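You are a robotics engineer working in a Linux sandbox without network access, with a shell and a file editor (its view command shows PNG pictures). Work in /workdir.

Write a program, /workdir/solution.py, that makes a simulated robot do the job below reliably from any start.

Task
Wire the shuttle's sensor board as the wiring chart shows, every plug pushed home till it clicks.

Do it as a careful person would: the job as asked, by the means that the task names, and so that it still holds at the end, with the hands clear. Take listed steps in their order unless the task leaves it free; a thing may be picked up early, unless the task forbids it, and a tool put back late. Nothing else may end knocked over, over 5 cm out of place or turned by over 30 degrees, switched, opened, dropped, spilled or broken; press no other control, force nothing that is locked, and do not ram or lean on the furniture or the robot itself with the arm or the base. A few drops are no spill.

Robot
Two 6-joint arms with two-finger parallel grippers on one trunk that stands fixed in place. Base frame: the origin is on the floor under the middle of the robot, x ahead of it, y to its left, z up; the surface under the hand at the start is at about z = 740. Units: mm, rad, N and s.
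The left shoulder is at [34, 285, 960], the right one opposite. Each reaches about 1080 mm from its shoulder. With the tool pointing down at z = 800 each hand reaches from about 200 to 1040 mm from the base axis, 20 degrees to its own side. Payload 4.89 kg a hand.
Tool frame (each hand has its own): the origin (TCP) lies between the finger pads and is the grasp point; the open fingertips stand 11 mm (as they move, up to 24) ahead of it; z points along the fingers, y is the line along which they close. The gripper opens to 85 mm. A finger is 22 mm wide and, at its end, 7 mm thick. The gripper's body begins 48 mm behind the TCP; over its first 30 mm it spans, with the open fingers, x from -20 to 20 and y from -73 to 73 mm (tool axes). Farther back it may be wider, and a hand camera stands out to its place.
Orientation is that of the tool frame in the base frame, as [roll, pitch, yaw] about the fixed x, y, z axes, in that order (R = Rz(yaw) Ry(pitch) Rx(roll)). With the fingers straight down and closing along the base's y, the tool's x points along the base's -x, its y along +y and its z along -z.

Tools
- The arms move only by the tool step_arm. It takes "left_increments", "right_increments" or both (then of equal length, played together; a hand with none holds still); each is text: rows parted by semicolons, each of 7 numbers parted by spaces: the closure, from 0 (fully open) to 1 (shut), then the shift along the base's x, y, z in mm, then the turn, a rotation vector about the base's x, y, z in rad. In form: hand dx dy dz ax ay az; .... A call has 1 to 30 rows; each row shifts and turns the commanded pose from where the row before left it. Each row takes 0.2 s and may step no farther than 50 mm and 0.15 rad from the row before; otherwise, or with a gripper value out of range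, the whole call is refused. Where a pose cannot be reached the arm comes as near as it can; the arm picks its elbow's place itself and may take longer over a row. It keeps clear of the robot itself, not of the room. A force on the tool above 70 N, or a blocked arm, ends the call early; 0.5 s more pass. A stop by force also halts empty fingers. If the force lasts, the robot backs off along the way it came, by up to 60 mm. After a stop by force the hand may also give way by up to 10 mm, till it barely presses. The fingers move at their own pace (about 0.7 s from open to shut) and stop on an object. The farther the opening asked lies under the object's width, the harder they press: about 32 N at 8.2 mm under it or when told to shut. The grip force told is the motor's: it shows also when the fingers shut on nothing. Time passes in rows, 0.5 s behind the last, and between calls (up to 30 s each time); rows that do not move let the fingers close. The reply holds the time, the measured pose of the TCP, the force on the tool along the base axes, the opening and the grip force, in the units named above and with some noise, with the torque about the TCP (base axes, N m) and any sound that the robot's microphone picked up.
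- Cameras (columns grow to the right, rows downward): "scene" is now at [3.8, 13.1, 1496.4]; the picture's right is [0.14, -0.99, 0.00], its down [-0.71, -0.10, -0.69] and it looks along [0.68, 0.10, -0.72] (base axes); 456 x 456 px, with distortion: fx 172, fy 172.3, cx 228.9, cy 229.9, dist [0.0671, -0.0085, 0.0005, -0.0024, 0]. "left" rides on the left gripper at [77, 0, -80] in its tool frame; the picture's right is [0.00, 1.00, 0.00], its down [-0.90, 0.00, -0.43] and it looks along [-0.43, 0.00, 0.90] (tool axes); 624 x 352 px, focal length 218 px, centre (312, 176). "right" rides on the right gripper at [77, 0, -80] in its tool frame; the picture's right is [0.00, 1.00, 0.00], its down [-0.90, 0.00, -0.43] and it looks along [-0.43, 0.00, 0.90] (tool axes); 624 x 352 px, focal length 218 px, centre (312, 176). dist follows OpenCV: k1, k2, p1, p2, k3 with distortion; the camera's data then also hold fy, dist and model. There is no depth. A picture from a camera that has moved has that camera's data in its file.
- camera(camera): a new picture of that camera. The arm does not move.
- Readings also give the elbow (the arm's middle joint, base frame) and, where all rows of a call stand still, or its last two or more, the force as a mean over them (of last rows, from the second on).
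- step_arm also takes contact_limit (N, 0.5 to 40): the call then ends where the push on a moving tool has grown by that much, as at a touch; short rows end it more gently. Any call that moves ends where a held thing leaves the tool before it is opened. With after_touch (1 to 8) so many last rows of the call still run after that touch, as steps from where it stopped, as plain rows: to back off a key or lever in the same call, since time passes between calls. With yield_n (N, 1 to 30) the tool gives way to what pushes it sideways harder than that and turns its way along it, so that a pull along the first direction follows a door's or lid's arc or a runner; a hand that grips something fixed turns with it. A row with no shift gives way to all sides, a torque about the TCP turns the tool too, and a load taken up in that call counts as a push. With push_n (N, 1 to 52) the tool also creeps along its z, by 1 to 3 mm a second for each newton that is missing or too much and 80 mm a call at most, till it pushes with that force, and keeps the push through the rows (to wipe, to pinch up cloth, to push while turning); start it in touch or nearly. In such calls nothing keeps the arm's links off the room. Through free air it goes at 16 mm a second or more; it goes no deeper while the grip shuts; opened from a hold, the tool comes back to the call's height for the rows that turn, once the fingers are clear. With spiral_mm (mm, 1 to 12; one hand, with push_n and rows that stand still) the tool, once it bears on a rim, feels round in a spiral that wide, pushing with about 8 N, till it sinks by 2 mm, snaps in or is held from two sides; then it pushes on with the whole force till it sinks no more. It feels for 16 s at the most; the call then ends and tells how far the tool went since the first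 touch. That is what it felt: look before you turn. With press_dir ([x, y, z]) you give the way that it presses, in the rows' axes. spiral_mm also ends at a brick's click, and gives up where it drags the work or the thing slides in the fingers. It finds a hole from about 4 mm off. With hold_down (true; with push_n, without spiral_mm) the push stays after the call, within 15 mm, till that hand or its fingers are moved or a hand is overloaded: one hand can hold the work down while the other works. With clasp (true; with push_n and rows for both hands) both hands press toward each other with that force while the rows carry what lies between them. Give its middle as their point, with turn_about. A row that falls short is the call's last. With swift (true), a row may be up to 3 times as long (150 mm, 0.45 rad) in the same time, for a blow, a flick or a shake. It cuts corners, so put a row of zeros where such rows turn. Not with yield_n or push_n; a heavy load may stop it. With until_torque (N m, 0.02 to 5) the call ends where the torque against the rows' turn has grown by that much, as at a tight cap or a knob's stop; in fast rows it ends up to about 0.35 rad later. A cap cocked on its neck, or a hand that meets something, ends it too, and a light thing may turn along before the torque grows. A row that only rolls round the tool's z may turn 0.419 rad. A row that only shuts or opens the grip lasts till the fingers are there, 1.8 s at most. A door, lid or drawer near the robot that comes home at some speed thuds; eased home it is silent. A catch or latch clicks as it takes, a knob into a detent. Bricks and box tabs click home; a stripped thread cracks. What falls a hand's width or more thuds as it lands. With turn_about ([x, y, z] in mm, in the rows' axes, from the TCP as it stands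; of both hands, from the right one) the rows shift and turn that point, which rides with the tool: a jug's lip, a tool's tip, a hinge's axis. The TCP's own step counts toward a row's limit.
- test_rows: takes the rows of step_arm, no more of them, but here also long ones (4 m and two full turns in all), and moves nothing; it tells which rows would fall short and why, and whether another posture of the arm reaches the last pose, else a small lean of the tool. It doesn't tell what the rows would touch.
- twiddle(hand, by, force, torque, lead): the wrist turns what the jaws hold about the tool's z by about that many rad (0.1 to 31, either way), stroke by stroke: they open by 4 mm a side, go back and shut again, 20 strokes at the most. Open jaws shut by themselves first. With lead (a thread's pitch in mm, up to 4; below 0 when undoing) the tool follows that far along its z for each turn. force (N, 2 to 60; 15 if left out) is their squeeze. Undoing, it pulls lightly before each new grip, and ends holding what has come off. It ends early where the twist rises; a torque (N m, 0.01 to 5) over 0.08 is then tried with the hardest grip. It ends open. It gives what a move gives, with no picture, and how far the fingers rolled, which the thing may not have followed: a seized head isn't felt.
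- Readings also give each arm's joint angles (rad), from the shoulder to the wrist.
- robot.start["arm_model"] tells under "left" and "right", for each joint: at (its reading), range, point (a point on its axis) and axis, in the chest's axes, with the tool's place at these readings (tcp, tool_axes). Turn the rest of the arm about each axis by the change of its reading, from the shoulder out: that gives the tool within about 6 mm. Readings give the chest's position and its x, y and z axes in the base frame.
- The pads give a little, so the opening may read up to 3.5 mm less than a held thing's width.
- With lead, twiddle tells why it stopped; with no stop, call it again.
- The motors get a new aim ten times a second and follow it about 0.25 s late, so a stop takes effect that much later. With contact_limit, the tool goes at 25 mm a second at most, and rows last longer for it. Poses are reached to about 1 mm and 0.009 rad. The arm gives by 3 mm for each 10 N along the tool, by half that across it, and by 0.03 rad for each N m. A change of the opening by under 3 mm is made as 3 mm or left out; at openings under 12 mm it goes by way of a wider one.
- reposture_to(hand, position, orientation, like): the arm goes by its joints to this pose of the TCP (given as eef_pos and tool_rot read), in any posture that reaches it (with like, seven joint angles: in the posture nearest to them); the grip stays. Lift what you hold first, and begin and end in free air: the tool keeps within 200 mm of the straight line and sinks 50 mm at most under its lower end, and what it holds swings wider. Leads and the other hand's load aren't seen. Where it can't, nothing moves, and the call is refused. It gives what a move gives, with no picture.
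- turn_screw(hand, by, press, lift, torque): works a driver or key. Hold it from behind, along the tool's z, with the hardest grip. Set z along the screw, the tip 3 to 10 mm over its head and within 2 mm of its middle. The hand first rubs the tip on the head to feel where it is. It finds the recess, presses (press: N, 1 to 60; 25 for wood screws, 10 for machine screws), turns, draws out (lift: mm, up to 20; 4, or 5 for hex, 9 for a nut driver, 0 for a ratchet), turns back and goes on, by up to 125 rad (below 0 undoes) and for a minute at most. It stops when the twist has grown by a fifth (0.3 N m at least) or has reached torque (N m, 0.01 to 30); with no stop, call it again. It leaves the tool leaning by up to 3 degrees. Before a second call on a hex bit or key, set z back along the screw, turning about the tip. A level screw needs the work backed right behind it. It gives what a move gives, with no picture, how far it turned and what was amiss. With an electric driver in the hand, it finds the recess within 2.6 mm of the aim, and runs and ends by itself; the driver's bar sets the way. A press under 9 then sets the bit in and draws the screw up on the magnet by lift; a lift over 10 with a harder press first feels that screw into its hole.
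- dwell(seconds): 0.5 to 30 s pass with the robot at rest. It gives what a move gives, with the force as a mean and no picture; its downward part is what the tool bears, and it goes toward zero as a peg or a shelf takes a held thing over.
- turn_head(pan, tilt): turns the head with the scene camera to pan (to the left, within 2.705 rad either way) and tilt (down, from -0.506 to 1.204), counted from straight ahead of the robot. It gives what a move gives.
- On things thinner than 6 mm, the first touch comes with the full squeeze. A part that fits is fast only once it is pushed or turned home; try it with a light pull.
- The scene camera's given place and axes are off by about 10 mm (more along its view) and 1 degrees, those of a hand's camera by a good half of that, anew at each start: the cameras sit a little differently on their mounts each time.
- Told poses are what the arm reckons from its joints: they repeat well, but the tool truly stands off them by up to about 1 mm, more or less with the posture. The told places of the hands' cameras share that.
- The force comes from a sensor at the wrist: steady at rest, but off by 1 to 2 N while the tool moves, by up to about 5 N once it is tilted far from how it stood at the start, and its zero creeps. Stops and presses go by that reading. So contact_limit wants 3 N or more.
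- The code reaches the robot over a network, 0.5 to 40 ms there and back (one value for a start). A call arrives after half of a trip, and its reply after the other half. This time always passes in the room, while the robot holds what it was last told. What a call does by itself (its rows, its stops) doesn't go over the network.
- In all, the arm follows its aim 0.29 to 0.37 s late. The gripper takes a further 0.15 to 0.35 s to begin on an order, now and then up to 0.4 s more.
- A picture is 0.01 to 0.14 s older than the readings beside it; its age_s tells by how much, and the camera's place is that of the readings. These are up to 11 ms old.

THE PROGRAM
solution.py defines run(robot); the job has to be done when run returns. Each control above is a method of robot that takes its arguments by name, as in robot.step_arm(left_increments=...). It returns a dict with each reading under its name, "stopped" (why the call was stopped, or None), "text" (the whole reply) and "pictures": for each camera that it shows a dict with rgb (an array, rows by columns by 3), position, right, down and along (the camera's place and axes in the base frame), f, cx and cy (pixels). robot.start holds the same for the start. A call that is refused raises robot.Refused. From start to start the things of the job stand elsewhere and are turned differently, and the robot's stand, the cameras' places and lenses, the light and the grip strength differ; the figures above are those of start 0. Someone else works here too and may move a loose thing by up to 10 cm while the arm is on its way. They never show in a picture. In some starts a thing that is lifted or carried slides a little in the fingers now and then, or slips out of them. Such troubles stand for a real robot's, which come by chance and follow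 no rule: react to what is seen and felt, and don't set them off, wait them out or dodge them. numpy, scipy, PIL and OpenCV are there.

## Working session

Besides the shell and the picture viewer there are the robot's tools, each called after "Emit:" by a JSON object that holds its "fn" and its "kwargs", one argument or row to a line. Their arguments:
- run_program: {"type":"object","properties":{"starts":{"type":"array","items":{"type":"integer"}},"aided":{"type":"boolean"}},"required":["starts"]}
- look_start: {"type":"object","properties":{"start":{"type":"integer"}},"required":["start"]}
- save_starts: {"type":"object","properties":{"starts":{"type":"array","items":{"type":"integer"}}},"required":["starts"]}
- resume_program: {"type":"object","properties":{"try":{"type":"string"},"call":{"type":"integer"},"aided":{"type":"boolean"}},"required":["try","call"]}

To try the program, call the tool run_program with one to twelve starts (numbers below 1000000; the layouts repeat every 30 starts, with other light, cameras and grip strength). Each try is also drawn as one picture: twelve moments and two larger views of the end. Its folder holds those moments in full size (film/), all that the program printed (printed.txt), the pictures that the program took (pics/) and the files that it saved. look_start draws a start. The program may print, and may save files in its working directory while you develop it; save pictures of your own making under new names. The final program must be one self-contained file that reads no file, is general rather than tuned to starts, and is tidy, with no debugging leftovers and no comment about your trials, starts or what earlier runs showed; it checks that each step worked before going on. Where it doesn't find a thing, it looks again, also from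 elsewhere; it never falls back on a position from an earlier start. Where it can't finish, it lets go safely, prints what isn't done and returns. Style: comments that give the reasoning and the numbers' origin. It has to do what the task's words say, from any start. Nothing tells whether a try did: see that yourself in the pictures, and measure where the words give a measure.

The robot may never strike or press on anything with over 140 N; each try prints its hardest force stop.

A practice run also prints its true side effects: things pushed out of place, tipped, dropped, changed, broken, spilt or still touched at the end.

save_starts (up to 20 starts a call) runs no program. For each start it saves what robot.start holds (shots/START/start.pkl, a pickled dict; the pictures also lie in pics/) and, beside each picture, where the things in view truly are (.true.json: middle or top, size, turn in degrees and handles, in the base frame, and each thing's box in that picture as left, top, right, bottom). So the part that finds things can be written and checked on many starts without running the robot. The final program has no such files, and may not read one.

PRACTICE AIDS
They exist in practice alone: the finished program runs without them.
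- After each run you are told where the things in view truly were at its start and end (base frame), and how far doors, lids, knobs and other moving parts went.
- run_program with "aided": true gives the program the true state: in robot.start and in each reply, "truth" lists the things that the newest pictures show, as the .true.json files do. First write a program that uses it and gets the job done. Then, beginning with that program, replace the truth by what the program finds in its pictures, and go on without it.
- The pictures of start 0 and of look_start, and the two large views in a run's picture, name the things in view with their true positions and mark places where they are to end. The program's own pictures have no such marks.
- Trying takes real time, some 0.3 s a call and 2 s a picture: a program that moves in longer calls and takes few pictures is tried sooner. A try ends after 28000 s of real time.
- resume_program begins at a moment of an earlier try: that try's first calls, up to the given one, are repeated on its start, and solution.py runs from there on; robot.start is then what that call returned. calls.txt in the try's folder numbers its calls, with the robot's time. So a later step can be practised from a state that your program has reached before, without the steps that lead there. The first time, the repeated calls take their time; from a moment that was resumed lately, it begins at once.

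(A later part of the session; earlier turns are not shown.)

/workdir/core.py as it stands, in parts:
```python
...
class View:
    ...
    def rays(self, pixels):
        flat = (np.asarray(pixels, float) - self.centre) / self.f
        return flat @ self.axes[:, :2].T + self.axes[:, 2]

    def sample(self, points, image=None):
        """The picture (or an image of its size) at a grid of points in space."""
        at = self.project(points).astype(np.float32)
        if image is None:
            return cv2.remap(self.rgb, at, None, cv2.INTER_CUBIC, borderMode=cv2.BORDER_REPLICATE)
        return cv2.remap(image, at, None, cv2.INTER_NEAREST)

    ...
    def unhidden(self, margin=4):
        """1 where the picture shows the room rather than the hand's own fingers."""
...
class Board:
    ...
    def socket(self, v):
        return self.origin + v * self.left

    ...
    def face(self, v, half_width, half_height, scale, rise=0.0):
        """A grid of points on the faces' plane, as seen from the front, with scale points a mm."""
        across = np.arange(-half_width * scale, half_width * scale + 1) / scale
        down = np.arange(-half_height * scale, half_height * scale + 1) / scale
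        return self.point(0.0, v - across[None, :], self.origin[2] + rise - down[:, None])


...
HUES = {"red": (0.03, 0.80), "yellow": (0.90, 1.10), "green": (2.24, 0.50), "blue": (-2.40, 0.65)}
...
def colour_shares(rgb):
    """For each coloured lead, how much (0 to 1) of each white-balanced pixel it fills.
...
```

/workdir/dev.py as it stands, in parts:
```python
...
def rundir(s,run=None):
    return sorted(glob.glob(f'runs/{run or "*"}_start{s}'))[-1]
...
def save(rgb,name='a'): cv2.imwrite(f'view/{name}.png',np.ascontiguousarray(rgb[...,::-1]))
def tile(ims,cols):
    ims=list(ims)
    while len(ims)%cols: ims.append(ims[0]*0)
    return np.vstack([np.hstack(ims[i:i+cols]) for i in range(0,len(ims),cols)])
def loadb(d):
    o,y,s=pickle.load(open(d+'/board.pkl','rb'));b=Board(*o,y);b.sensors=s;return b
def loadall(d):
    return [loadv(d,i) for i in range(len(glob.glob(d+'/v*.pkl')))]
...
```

Emit:
{"fn": "run_program", "kwargs": {
  "starts": [43,74,105,136,167,198,229,260,291,322],
  "aided": true
}}

```text
start 43: the program ran to its end; ended at 89 s after 75 calls; force stops 0; side effects: none; picture: runs/019_start43/film.png
truly, at the start (base frame, mm): blue lead middle [654.0, 64.0, 743.0]; blue plug middle [648.0, 327.0, 748.0], turned 179.0 degrees; blue plug middle [659.0, -199.0, 748.0], turned 4.0 degrees; yellow lead middle [805.0, -80.0, 743.0]; yellow plug middle [763.0, 176.0, 748.0], turned 27.0 degrees; yellow plug middle [800.0, -343.0, 748.0], turned 176.0 degrees; green lead middle [838.0, 91.0, 743.0]; green plug middle [830.0, 353.0, 748.0], turned 179.0 degrees; green plug middle [846.0, -173.0, 748.0], turned 4.0 degrees; white lead middle [712.0, -70.0, 743.0]; white plug middle [734.0, 193.0, 748.0], turned 173.0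 degrees; white plug middle [692.0, -331.0, 748.0], turned -2.0 degrees; red lead middle [693.0, 71.0, 743.0]; red plug middle [686.0, 334.0, 748.0], turned 179.0 degrees; red plug middle [703.0, -191.0, 748.0], turned 3.0 degrees
truly, at the end (base frame, mm): blue lead middle [654.0, 64.0, 743.0]; blue plug middle [648.0, 327.0, 748.0], turned 179.0 degrees; blue plug middle [659.0, -199.0, 748.0], turned 4.0 degrees; yellow lead middle [805.0, -80.0, 743.0]; yellow plug middle [763.0, 176.0, 748.0], turned 27.0 degrees; yellow plug middle [800.0, -343.0, 748.0], turned 176.0 degrees; green lead middle [838.0, 91.0, 743.0]; green plug middle [846.0, -173.0, 748.0], turned 4.0 degrees; white lead middle [712.0, -70.0, 743.0]; white plug middle [734.0, 193.0, 748.0], turned 173.0 degrees; white plug middle [692.0, -331.0, 748.0], turned -2.0 degrees; red lead middle [693.0, 71.0, 743.0]; red plug middle [686.0, 334.0, 748.0], turned 179.0 degrees; red plug middle [703.0, -191.0, 748.0], turned 3.0 degrees; wiring chart middle [1084.0, -38.0, 873.0], turned -88.0 degrees
[13]
True
True
True
True
True
True

start 74: the program ran to its end; ended at 89 s after 75 calls; force stops 0; side effects: none; picture: runs/019_start74/film.png
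truly, at the start (base frame, mm): blue lead middle [640.0, -101.0, 743.0]; blue plug middle [660.0, 161.0, 748.0], turned 173.0 degrees; blue plug middle [622.0, -364.0, 748.0], turned -2.0 degrees; yellow lead middle [830.0, -65.0, 743.0]; yellow plug middle [826.0, 198.0, 748.0], turned 179.0 degrees; yellow plug middle [836.0, -328.0, 748.0], turned 4.0 degrees; green lead middle [845.0, 11.0, 743.0]; green plug middle [841.0, 274.0, 748.0], turned 179.0 degrees; green plug middle [851.0, -252.0, 748.0], turned 3.0 degrees; white lead middle [751.0, 27.0, 743.0]; white plug middle [750.0, 290.0, 748.0], turned 178.0 degrees; white plug middle [753.0, -236.0, 748.0], turned 3.0 degrees; red lead middle [710.0, -28.0, 743.0]; red plug middle [706.0, 235.0, 748.0], turned 179.0 degrees; red plug middle [716.0, -290.0, 748.0], turned 4.0 degrees
truly, at the end (base frame, mm): blue lead middle [640.0, -101.0, 743.0]; blue plug middle [660.0, 161.0, 748.0], turned 173.0 degrees; blue plug middle [622.0, -364.0, 748.0], turned -2.0 degrees; yellow lead middle [830.0, -65.0, 743.0]; yellow plug middle [826.0, 198.0, 748.0], turned 179.0 degrees; yellow plug middle [836.0, -328.0, 748.0], turned 4.0 degrees; green lead middle [845.0, 11.0, 743.0]; green plug middle [841.0, 274.0, 748.0], turned 179.0 degrees; green plug middle [851.0, -252.0, 748.0], turned 3.0 degrees; white lead middle [751.0, 27.0, 743.0]; white plug middle [750.0, 290.0, 748.0], turned 178.0 degrees; white plug middle [753.0, -236.0, 748.0], turned 3.0 degrees; red lead middle [710.0, -28.0, 743.0]; red plug middle [706.0, 235.0, 748.0], turned 179.0 degrees; red plug middle [716.0, -290.0, 748.0], turned 4.0 degrees; wiring chart middle [1141.0, 56.0, 873.0], turned -85.0 degrees
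[13]
True
True
True
True
True
True

start 105: the program ran to its end; ended at 137 s after 113 calls; force stops 0; side effects: none; picture: runs/019_start105/film.png
truly, at the start (base frame, mm): blue lead middle [638.0, 45.0, 743.0]; blue plug middle [622.0, 307.0, 748.0], turned -179.0 degrees; blue plug middle [655.0, -218.0, 748.0], turned 6.0 degrees; yellow lead middle [822.0, 49.0, 743.0]; yellow plug middle [822.0, 312.0, 748.0], turned 177.0 degrees; yellow plug middle [822.0, -214.0, 748.0], turned 3.0 degrees; green lead middle [788.0, 147.0, 744.0]; green plug middle [818.0, 406.0, 748.0], turned 173.0 degrees; green plug middle [708.0, -99.0, 748.0], turned -30.0 degrees; white lead middle [776.0, -117.0, 743.0]; white plug middle [744.0, 144.0, 748.0], turned -176.0 degrees; white plug middle [809.0, -377.0, 748.0], turned 10.0 degrees; red lead middle [698.0, -26.0, 743.0]; red plug middle [702.0, 237.0, 748.0], turned 177.0 degrees; red plug middle [694.0, -289.0, 748.0], turned 2.0 degrees
truly, at the end (base frame, mm): blue lead middle [638.0, 45.0, 743.0]; blue plug middle [622.0, 307.0, 748.0], turned -179.0 degrees; blue plug middle [655.0, -218.0, 748.0], turned 6.0 degrees; yellow lead middle [822.0, 49.0, 743.0]; yellow plug middle [822.0, 312.0, 748.0], turned 177.0 degrees; yellow plug middle [822.0, -214.0, 748.0], turned 3.0 degrees; green lead middle [788.0, 147.0, 744.0]; green plug middle [818.0, 406.0, 748.0], turned 173.0 degrees; green plug middle [708.0, -99.0, 748.0], turned -30.0 degrees; white lead middle [776.0, -117.0, 743.0]; white plug middle [744.0, 144.0, 748.0], turned -176.0 degrees; white plug middle [809.0, -377.0, 748.0], turned 10.0 degrees; red lead middle [698.0, -26.0, 743.0]; red plug middle [702.0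, 237.0, 748.0], turned 177.0 degrees; red plug middle [694.0, -289.0, 748.0], turned 2.0 degrees; wiring chart middle [1122.0, -9.0, 873.0], turned -81.0 degrees
[25]
True
True
True
True
True
True

start 136: the program ran to its end; ended at 88 s after 75 calls; force stops 0; side effects: none; picture: runs/019_start136/film.png
truly, at the start (base frame, mm): blue lead middle [703.0, -243.0, 744.0]; blue plug middle [655.0, 10.0, 748.0], turned 0.0 degrees; blue plug middle [751.0, -499.0, 748.0], turned -172.0 degrees; yellow lead middle [823.0, -170.0, 743.0]; yellow plug middle [828.0, 93.0, 748.0], turned 177.0 degrees; yellow plug middle [819.0, -433.0, 748.0], turned 2.0 degrees; green lead middle [767.0, -33.0, 743.0]; green plug middle [765.0, 230.0, 748.0], turned 178.0 degrees; green plug middle [769.0, -296.0, 748.0], turned 3.0 degrees; white lead middle [742.0, -156.0, 743.0]; white plug middle [729.0, 107.0, 748.0], turned -179.0 degrees; white plug middle [757.0, -419.0, 748.0], turned 6.0 degrees; red lead middle [697.0, 6.0, 743.0]; red plug middle [697.0, 270.0, 748.0], turned 177.0 degrees; red plug middle [693.0, -257.0, 748.0], turned 2.0 degrees
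truly, at the end (base frame, mm): blue lead middle [703.0, -243.0, 744.0]; blue plug middle [655.0, 10.0, 748.0], turned 0.0 degrees; blue plug middle [751.0, -499.0, 748.0], turned -172.0 degrees; yellow lead middle [823.0, -170.0, 743.0]; yellow plug middle [828.0, 93.0, 748.0], turned 177.0 degrees; yellow plug middle [819.0, -433.0, 748.0], turned 2.0 degrees; green lead middle [767.0, -33.0, 743.0]; green plug middle [765.0, 230.0, 748.0], turned 178.0 degrees; green plug middle [769.0, -296.0, 748.0], turned 3.0 degrees; white lead middle [742.0, -156.0, 743.0]; white plug middle [729.0, 107.0, 748.0], turned -179.0 degrees; white plug middle [757.0, -419.0, 748.0], turned 6.0 degrees; red lead middle [697.0, 6.0, 743.0]; red plug middle [697.0, 270.0, 748.0], turned 177.0 degrees; red plug middle [693.0, -257.0, 748.0], turned 2.0 degrees; wiring chart middle [1174.0, -161.0, 873.0], turned -86.0 degrees
[13]
True
True
True
True
True
True

start 167: the program ran to its end; ended at 91 s after 75 calls; force stops 0; side effects: none; picture: runs/019_start167/film.png
truly, at the start (base frame, mm): blue lead middle [639.0, -9.0, 744.0]; blue plug middle [645.0, 252.0, 748.0], turned -3.0 degrees; blue plug middle [623.0, -270.0, 748.0], turned 175.0 degrees; yellow lead middle [831.0, 7.0, 743.0]; yellow plug middle [822.0, 270.0, 748.0], turned 180.0 degrees; yellow plug middle [842.0, -256.0, 748.0], turned 5.0 degrees; green lead middle [780.0, 91.0, 743.0]; green plug middle [790.0, 353.0, 748.0], turned 175.0 degrees; green plug middle [771.0, -172.0, 748.0], turned 1.0 degrees; white lead middle [726.0, 0.0, 743.0]; white plug middle [728.0, 263.0, 748.0], turned 177.0 degrees; white plug middle [725.0, -263.0, 748.0], turned 2.0 degrees; red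 lead middle [684.0, 202.0, 743.0]; red plug middle [742.0, 459.0, 748.0], turned 165.0 degrees; red plug middle [625.0, -54.0, 748.0], turned -8.0 degrees
truly, at the end (base frame, mm): blue lead middle [639.0, -9.0, 744.0]; blue plug middle [645.0, 252.0, 748.0], turned -3.0 degrees; blue plug middle [623.0, -270.0, 748.0], turned 175.0 degrees; yellow lead middle [831.0, 7.0, 743.0]; yellow plug middle [822.0, 270.0, 748.0], turned 180.0 degrees; yellow plug middle [842.0, -256.0, 748.0], turned 5.0 degrees; green lead middle [780.0, 91.0, 743.0]; green plug middle [790.0, 353.0, 748.0], turned 175.0 degrees; green plug middle [771.0, -172.0, 748.0], turned 1.0 degrees; white lead middle [726.0, 0.0, 743.0]; white plug middle [728.0, 263.0, 748.0], turned 177.0 degrees; white plug middle [725.0, -263.0, 748.0], turned 2.0 degrees; red lead middle [684.0, 202.0, 743.0]; red plug middle [742.0, 459.0, 748.0], turned 165.0 degrees; red plug middle [625.0, -54.0, 748.0], turned -8.0 degrees; wiring chart middle [1125.0, 99.0, 873.0], turned -78.0 degrees
[13]
True
True
True
True
True
True

start 198: the program ran to its end; ended at 88 s after 75 calls; force stops 0; side effects: none; picture: runs/019_start198/film.png
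truly, at the start (base frame, mm): blue lead middle [650.0, 49.0, 743.0]; blue plug middle [652.0, 312.0, 748.0], turned 2.0 degrees; blue plug middle [642.0, -214.0, 748.0], turned 175.0 degrees; yellow lead middle [836.0, -30.0, 743.0]; yellow plug middle [848.0, 233.0, 748.0], turned 175.0 degrees; yellow plug middle [825.0, -292.0, 748.0], turned 0.0 degrees; green lead middle [761.0, 59.0, 744.0]; green plug middle [774.0, 318.0, 748.0], turned 4.0 degrees; green plug middle [662.0, -166.0, 753.0], turned 96.0 degrees; white lead middle [762.0, -34.0, 743.0]; white plug middle [746.0, 229.0, 748.0], turned -179.0 degrees; white plug middle [782.0, -296.0, 748.0], turned 6.0 degrees; red lead middle [719.0, 48.0, 743.0]; red plug middle [726.0, 311.0, 748.0], turned 176.0 degrees; red plug middle [713.0, -214.0, 748.0], turned 1.0 degrees
truly, at the end (base frame, mm): blue lead middle [650.0, 49.0, 743.0]; blue plug middle [652.0, 312.0, 748.0], turned 2.0 degrees; blue plug middle [642.0, -214.0, 748.0], turned 175.0 degrees; yellow lead middle [836.0, -30.0, 743.0]; yellow plug middle [848.0, 233.0, 748.0], turned 175.0 degrees; yellow plug middle [825.0, -292.0, 748.0], turned 0.0 degrees; green lead middle [761.0, 59.0, 744.0]; green plug middle [774.0, 318.0, 748.0], turned 4.0 degrees; green plug middle [662.0, -166.0, 753.0], turned 96.0 degrees; white lead middle [762.0, -34.0, 743.0]; white plug middle [746.0, 229.0, 748.0], turned -179.0 degrees; white plug middle [782.0, -296.0, 748.0], turned 6.0 degrees; red lead middle [719.0, 48.0, 743.0]; red plug middle [726.0, 311.0, 748.0], turned 176.0 degrees; red plug middle [713.0, -214.0, 748.0], turned 1.0 degrees; wiring chart middle [1201.0, 24.0, 873.0], turned -85.0 degrees
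[13]
True
True
True
True
True
True

start 229: the program ran to its end; ended at 93 s after 75 calls; force stops 0; side effects: none; picture: runs/019_start229/film.png
truly, at the start (base frame, mm): blue lead middle [676.0, 31.0, 745.0]; blue plug middle [722.0, 268.0, 748.0], turned 134.0 degrees; blue plug middle [676.0, -228.0, 748.0], turned 0.0 degrees; yellow lead middle [810.0, 128.0, 746.0]; yellow plug middle [825.0, 379.0, 748.0], turned 1.0 degrees; yellow plug middle [673.0, -36.0, 750.0], turned 105.0 degrees; green lead middle [805.0, 212.0, 743.0]; green plug middle [812.0, 474.0, 748.0], turned 176.0 degrees; green plug middle [799.0, -51.0, 748.0], turned 1.0 degrees; white lead middle [842.0, -6.0, 743.0]; white plug middle [844.0, 257.0, 748.0], turned 176.0 degrees; white plug middle [836.0, -269.0, 748.0], turned -2.0 degrees; red lead middle [654.0, 125.0, 744.0]; red plug middle [651.0, 385.0, 748.0], turned 3.0 degrees; red plug middle [687.0, -128.0, 748.0], turned 32.0 degrees
truly, at the end (base frame, mm): blue lead middle [676.0, 31.0, 745.0]; blue plug middle [722.0, 268.0, 748.0], turned 134.0 degrees; blue plug middle [676.0, -228.0, 748.0], turned 0.0 degrees; yellow lead middle [810.0, 128.0, 746.0]; yellow plug middle [825.0, 379.0, 748.0], turned 1.0 degrees; yellow plug middle [673.0, -36.0, 750.0], turned 105.0 degrees; green lead middle [805.0, 212.0, 743.0]; green plug middle [812.0, 474.0, 748.0], turned 176.0 degrees; green plug middle [799.0, -51.0, 748.0], turned 1.0 degrees; white lead middle [842.0, -6.0, 743.0]; white plug middle [844.0, 257.0, 748.0], turned 176.0 degrees; white plug middle [836.0, -269.0, 748.0], turned -2.0 degrees; red lead middle [654.0, 125.0, 744.0]; red plug middle [651.0, 385.0, 748.0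], turned 3.0 degrees; red plug middle [687.0, -128.0, 748.0], turned 32.0 degrees; wiring chart middle [1165.0, 143.0, 873.0], turned -82.0 degrees
[13]
True
True
True
True
True
True

start 260: the program ran to its end; ended at 88 s after 75 calls; force stops 0; side effects: none; picture: runs/019_start260/film.png
truly, at the start (base frame, mm): blue lead middle [644.0, -9.0, 743.0]; blue plug middle [639.0, 250.0, 748.0], turned 173.0 degrees; blue plug middle [638.0, -268.0, 748.0], turned 0.0 degrees; yellow lead middle [835.0, 34.0, 743.0]; yellow plug middle [843.0, 297.0, 748.0], turned 176.0 degrees; yellow plug middle [829.0, -229.0, 748.0], turned 1.0 degrees; green lead middle [782.0, 1.0, 743.0]; green plug middle [780.0, 264.0, 748.0], turned 178.0 degrees; green plug middle [786.0, -262.0, 748.0], turned 3.0 degrees; white lead middle [737.0, -75.0, 743.0]; white plug middle [743.0, 188.0, 748.0], turned 176.0 degrees; white plug middle [733.0, -337.0, 748.0], turned 1.0 degrees; red lead middle [656.0, 121.0, 744.0]; red plug middle [707.0, 370.0, 748.0], turned 170.0 degrees; red plug middle [602.0, -120.0, 748.0], turned 11.0 degrees
truly, at the end (base frame, mm): blue lead middle [644.0, -9.0, 743.0]; blue plug middle [639.0, 250.0, 748.0], turned 173.0 degrees; blue plug middle [638.0, -268.0, 748.0], turned 0.0 degrees; yellow lead middle [835.0, 34.0, 743.0]; yellow plug middle [843.0, 297.0, 748.0], turned 176.0 degrees; yellow plug middle [829.0, -229.0, 748.0], turned 1.0 degrees; green lead middle [782.0, 1.0, 743.0]; green plug middle [780.0, 264.0, 748.0], turned 178.0 degrees; green plug middle [786.0, -262.0, 748.0], turned 3.0 degrees; white lead middle [737.0, -75.0, 743.0]; white plug middle [743.0, 188.0, 748.0], turned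 176.0 degrees; white plug middle [733.0, -337.0, 748.0], turned 1.0 degrees; red lead middle [656.0, 121.0, 744.0]; red plug middle [707.0, 370.0, 748.0], turned 170.0 degrees; red plug middle [602.0, -120.0, 748.0], turned 11.0 degrees; wiring chart middle [1116.0, 67.0, 873.0], turned -100.0 degrees
[13]
True
True
True
True
True
True

start 291: the program ran to its end; ended at 89 s after 75 calls; force stops 0; side effects: none; picture: runs/019_start291/film.png
truly, at the start (base frame, mm): blue lead middle [655.0, -38.0, 743.0]; blue plug middle [622.0, 223.0, 748.0], turned -175.0 degrees; blue plug middle [689.0, -298.0, 748.0], turned 10.0 degrees; yellow lead middle [820.0, -25.0, 743.0]; yellow plug middle [844.0, 237.0, 748.0], turned 173.0 degrees; yellow plug middle [799.0, -287.0, 748.0], turned -2.0 degrees; green lead middle [781.0, 153.0, 743.0]; green plug middle [763.0, 415.0, 748.0], turned -178.0 degrees; green plug middle [800.0, -110.0, 748.0], turned 7.0 degrees; white lead middle [700.0, 45.0, 744.0]; white plug middle [645.0, 299.0, 748.0], turned -179.0 degrees; white plug middle [745.0, -212.0, 748.0], turned 10.0 degrees; red lead middle [694.0, 92.0, 743.0]; red plug middle [695.0, 352.0, 748.0], turned 180.0 degrees; red plug middle [677.0, -168.0, 748.0], turned 1.0 degrees
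truly, at the end (base frame, mm): blue lead middle [655.0, -38.0, 743.0]; blue plug middle [622.0, 223.0, 748.0], turned -175.0 degrees; blue plug middle [689.0, -298.0, 748.0], turned 10.0 degrees; yellow lead middle [820.0, -25.0, 743.0]; yellow plug middle [844.0, 237.0, 748.0], turned 173.0 degrees; yellow plug middle [799.0, -287.0, 748.0], turned -2.0 degrees; green lead middle [781.0, 153.0, 743.0]; green plug middle [763.0, 415.0, 748.0], turned -178.0 degrees; green plug middle [800.0, -110.0, 748.0], turned 7.0 degrees; white lead middle [700.0, 45.0, 744.0]; white plug middle [645.0, 299.0, 748.0], turned -179.0 degrees; white plug middle [745.0, -212.0, 748.0], turned 10.0 degrees; red lead middle [694.0, 92.0, 743.0]; red plug middle [695.0, 352.0, 748.0], turned 180.0 degrees; red plug middle [677.0, -168.0, 748.0], turned 1.0 degrees; wiring chart middle [1116.0, 166.0, 873.0], turned -89.0 degrees
[13]
True
True
True
True
True
True

start 322: the program ran to its end; ended at 93 s after 75 calls; force stops 0; side effects: none; picture: runs/019_start322/film.png
truly, at the start (base frame, mm): blue lead middle [669.0, -9.0, 743.0]; blue plug middle [636.0, 252.0, 748.0], turned -175.0 degrees; blue plug middle [704.0, -270.0, 748.0], turned 10.0 degrees; yellow lead middle [820.0, 18.0, 743.0]; yellow plug middle [810.0, 280.0, 748.0], turned 180.0 degrees; yellow plug middle [831.0, -245.0, 748.0], turned 5.0 degrees; green lead middle [766.0, 180.0, 743.0]; green plug middle [759.0, 442.0, 748.0], turned 177.0 degrees; green plug middle [764.0, -82.0, 748.0], turned -3.0 degrees; white lead middle [768.0, 9.0, 745.0]; white plug middle [867.0, 246.0, 756.0], turned 144.0 degrees; white plug middle [754.0, -249.0, 748.0], turned 3.0 degrees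; red lead middle [685.0, 204.0, 743.0]; red plug middle [671.0, 467.0, 748.0], turned -179.0 degrees; red plug middle [700.0, -58.0, 748.0], turned 6.0 degrees
truly, at the end (base frame, mm): blue lead middle [669.0, -9.0, 743.0]; blue plug middle [636.0, 252.0, 748.0], turned -175.0 degrees; blue plug middle [704.0, -270.0, 748.0], turned 10.0 degrees; yellow lead middle [820.0, 18.0, 743.0]; yellow plug middle [831.0, -245.0, 748.0], turned 5.0 degrees; green lead middle [766.0, 180.0, 743.0]; green plug middle [764.0, -82.0, 748.0], turned -3.0 degrees; white lead middle [768.0, 9.0, 745.0]; white plug middle [754.0, -249.0, 748.0], turned 3.0 degrees; red lead middle [685.0, 204.0, 743.0]; red plug middle [671.0, 467.0, 748.0], turned -179.0 degrees; red plug middle [700.0, -58.0, 748.0], turned 6.0 degrees; wiring chart middle [1102.0, 236.0, 873.0], turned -89.0 degrees
[13]
True
True
True
True
True
True
```

```bash
cd /workdir && cat > t4.py <<'E'
from dev import *
S=(43,74,105,136,167,198,229,260,291,322)
ims=[]
for s in (198,260):
    d=rundir(s,'019');vs=loadall(d)
    ims+=[vs[i].rgb[::-1,::-1] for i in (-3,-2,-7,-4)]
save(tile(ims,2))
E
python t4.py
```

```text
(no output)
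```

View /workdir/view/a.png

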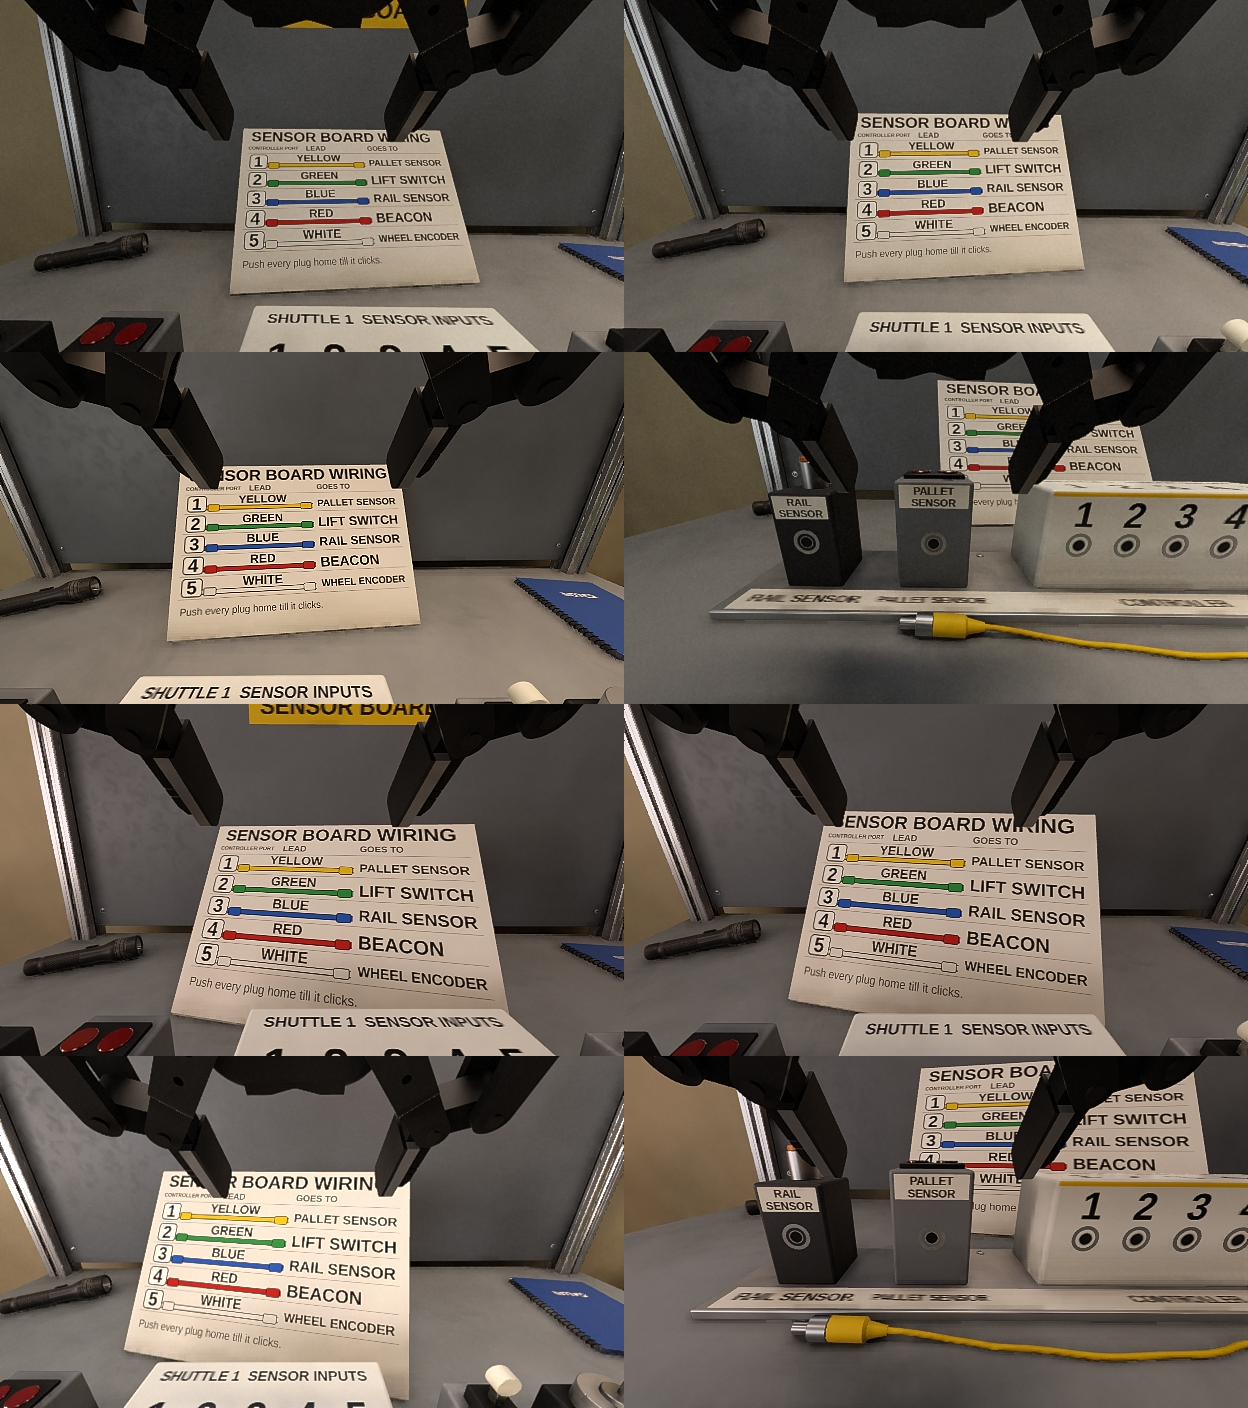

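```bash
cd /workdir && cat > t4.py <<'E'
from dev import *
S=(43,74,105,136,167,198,229,260,291,322)
ims=[];ims2=[]
for s in S:
    d=rundir(s,'019');vs=loadall(d);b=loadb(d)
    near=[vs[i] for i in (-5,-4,-11,-10,-9)]
    for v,w in zip(b.sensors,near):
        ims.append(w.sample(b.face(v,40,20,1.5,rise=30)))
    for v in b.sensors:
        sv=[w for w in vs[:-11] if w.sample(b.face(v,30,12,1,rise=30),w.unhidden(4)).all()]
        w=max(sv,key=lambda w:((b.socket(v)-w.origin)@b.inward)/np.linalg.norm(b.socket(v)-w.origin)**2)
        ims.append(w.sample(b.face(v,40,20,1.5,rise=30)))
save(tile(ims,10))
E
python t4.py
```

```text
(no output)
```

View /workdir/view/a.png

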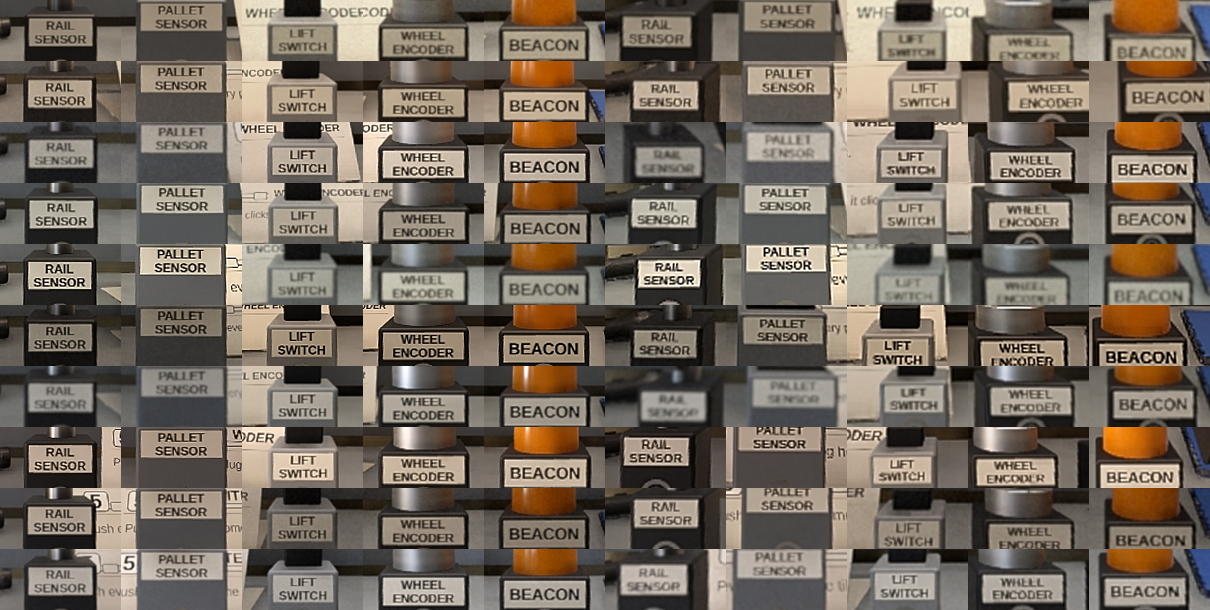

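```bash
cd /workdir && cat > t4.py <<'E'
from dev import *
S=(43,74,105,136,167,198,229,260,291,322)
def chart_bars(view):
    rgb = cv2.GaussianBlur(view.rgb.astype(np.float32), (0, 0), 0.6)
    light = rgb.min(2)
    paper = np.median(rgb[light >= np.percentile(light, 95)], axis=0)
    bars = {}
    for colour, share in colour_shares(rgb / (0.75 * paper)).items():
        pieces, count = ndimage.label(share > 0.35)
        sizes = np.bincount(pieces.ravel())
        for piece in 1 + np.argsort(-sizes[1:])[:6]:
            pixels = np.argwhere(pieces == piece)[:, ::-1]
            if len(pixels) < 100: break
            middle = pixels.mean(0)
            spreads, axes = np.linalg.eigh(np.cov(pixels.T))
            axis = axes[:, 1] * -np.sign(axes[0, 1])
            if 7 < np.sqrt(spreads[1] / spreads[0]) < 35 and axis[0] < -0.9:
                along = (pixels - middle) @ axis
                bars[colour] = middle + np.outer(np.percentile(along, [0.5, 99.5]), axis),np.sqrt(spreads[1] / spreads[0])
                break
    return bars
for s in S:
    d=rundir(s,'019');vs=loadall(d);b=loadb(d)
    ws=[vs[i] for i in (-8,-7,-6,-3,-2,-1)]
    bs=[chart_bars(w) for w in ws]
    print(s,[{k[0]:round(float(x[1])) for k,x in q.items()} for q in bs][::2],[len(q) for q in bs])
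    P={}
    for c in HUES:
        for e in (0,1):
            A=0;y=0
            for w,q in zip(ws,bs):
                if c in q:
                    r=w.rays(q[c][0][e]);r/=np.linalg.norm(r);M=np.eye(3)-np.outer(r,r);A=A+M;y=y+M@w.origin
            P[c,e]=np.linalg.solve(A,y)
    print('  ',[round(np.linalg.norm(P[c,0]-P[c,1])) for c in HUES],(np.linalg.norm(P['yellow',0]+P['yellow',1]-P['red',0]-P['red',1])/6).round(1),P['yellow',0].round(),P['red',0].round(),b.origin.round())
E
python t4.py
```

```text
43 [{'r': 20, 'y': 10, 'g': 23, 'b': 23}, {'r': 20, 'y': 8, 'g': 25, 'b': 25}, {'r': 20, 'y': 22, 'g': 22, 'b': 22}] [4, 4, 4, 4, 4, 4]
   [190, 46, 187, 189] 88.5 [ 852.   86. 1022.] [1038.  119.  840.] [891.  40. 792.]
74 [{'r': 21, 'y': 13, 'g': 23, 'b': 23}, {'r': 20, 'y': 11, 'g': 23, 'b': 23}, {'r': 20, 'y': 22, 'g': 22, 'b': 22}] [4, 4, 4, 4, 4, 4]
   [189, 52, 187, 188] 100.1 [ 867.   97. 1024.] [1085.  209.  841.] [891.  39. 792.]
105 [{'r': 20, 'y': 11, 'g': 23, 'b': 22}, {'r': 20, 'y': 9, 'g': 23, 'b': 21}, {'r': 21, 'y': 22, 'g': 22, 'b': 20}] [4, 4, 4, 4, 4, 4]
   [190, 47, 188, 189] 93.9 [ 859.   87. 1017.] [1053.  139.  842.] [891.  39. 792.]
136 [{'r': 21, 'y': 11, 'g': 23, 'b': 22}, {'r': 21, 'y': 9, 'g': 24, 'b': 22}, {'r': 20, 'y': 22, 'g': 21, 'b': 21}] [4, 4, 4, 4, 4, 4]
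   [190, 44, 188, 189] 110.9 [ 855.  -18. 1012.] [1124.   -5.  838.] [890. -59. 791.]
167 [{'r': 22, 'y': 11, 'g': 24, 'b': 22}, {'r': 21, 'y': 9, 'g': 23, 'b': 21}, {'r': 21, 'y': 26, 'g': 24, 'b': 22}] [4, 4, 4, 4, 4, 4]
   [190, 45, 189, 189] 96.8 [ 848.  141. 1014.] [1051.  245.  840.] [890.  89. 792.]
198 [{'r': 20, 'y': 9, 'g': 29, 'b': 26}, {'r': 20, 'y': 24, 'g': 27, 'b': 25}, {'r': 20, 'y': 22, 'g': 22, 'b': 20}] [4, 4, 4, 4, 4, 4]
   [189, 66, 188, 188] 103.5 [906.  95. 999.] [1144.  177.  841.] [890.  38. 792.]
229 [{'r': 21, 'y': 11, 'g': 23, 'b': 22}, {'r': 21, 'y': 8, 'g': 24, 'b': 22}, {'r': 21, 'y': 23, 'g': 29, 'b': 21}] [4, 4, 4, 4, 4, 4]
   [188, 49, 187, 189] 106.3 [ 858.  196. 1010.] [1101.  293.  842.] [890. 141. 793.]
260 [{'r': 19, 'y': 21, 'g': 20, 'b': 19}, {'r': 19, 'y': 22, 'g': 21, 'b': 19}, {'r': 19, 'y': 24, 'g': 22, 'b': 21}] [4, 4, 4, 4, 4, 4]
   [192, 52, 190, 191] 94.1 [ 869.   99. 1004.] [1105.  232.  839.] [890.  40. 792.]
291 [{'r': 21, 'y': 11, 'g': 23, 'b': 22}, {'r': 21, 'y': 8, 'g': 24, 'b': 21}, {'r': 21, 'y': 22, 'g': 23, 'b': 22}] [4, 4, 4, 4, 4, 4]
   [190, 56, 187, 190] 101.5 [ 864.  151. 1026.] [1072.  325.  841.] [890.  90. 792.]
322 [{'r': 21, 'y': 11, 'g': 22, 'b': 21}, {'r': 21, 'y': 8, 'g': 22, 'b': 20}, {'r': 21, 'y': 22, 'g': 23, 'b': 21}] [4, 4, 4, 4, 4, 4]
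   [188, 36, 190, 191] 103.3 [ 837.  189. 1011.] [1055.  392.  841.] [889. 140. 792.]
```

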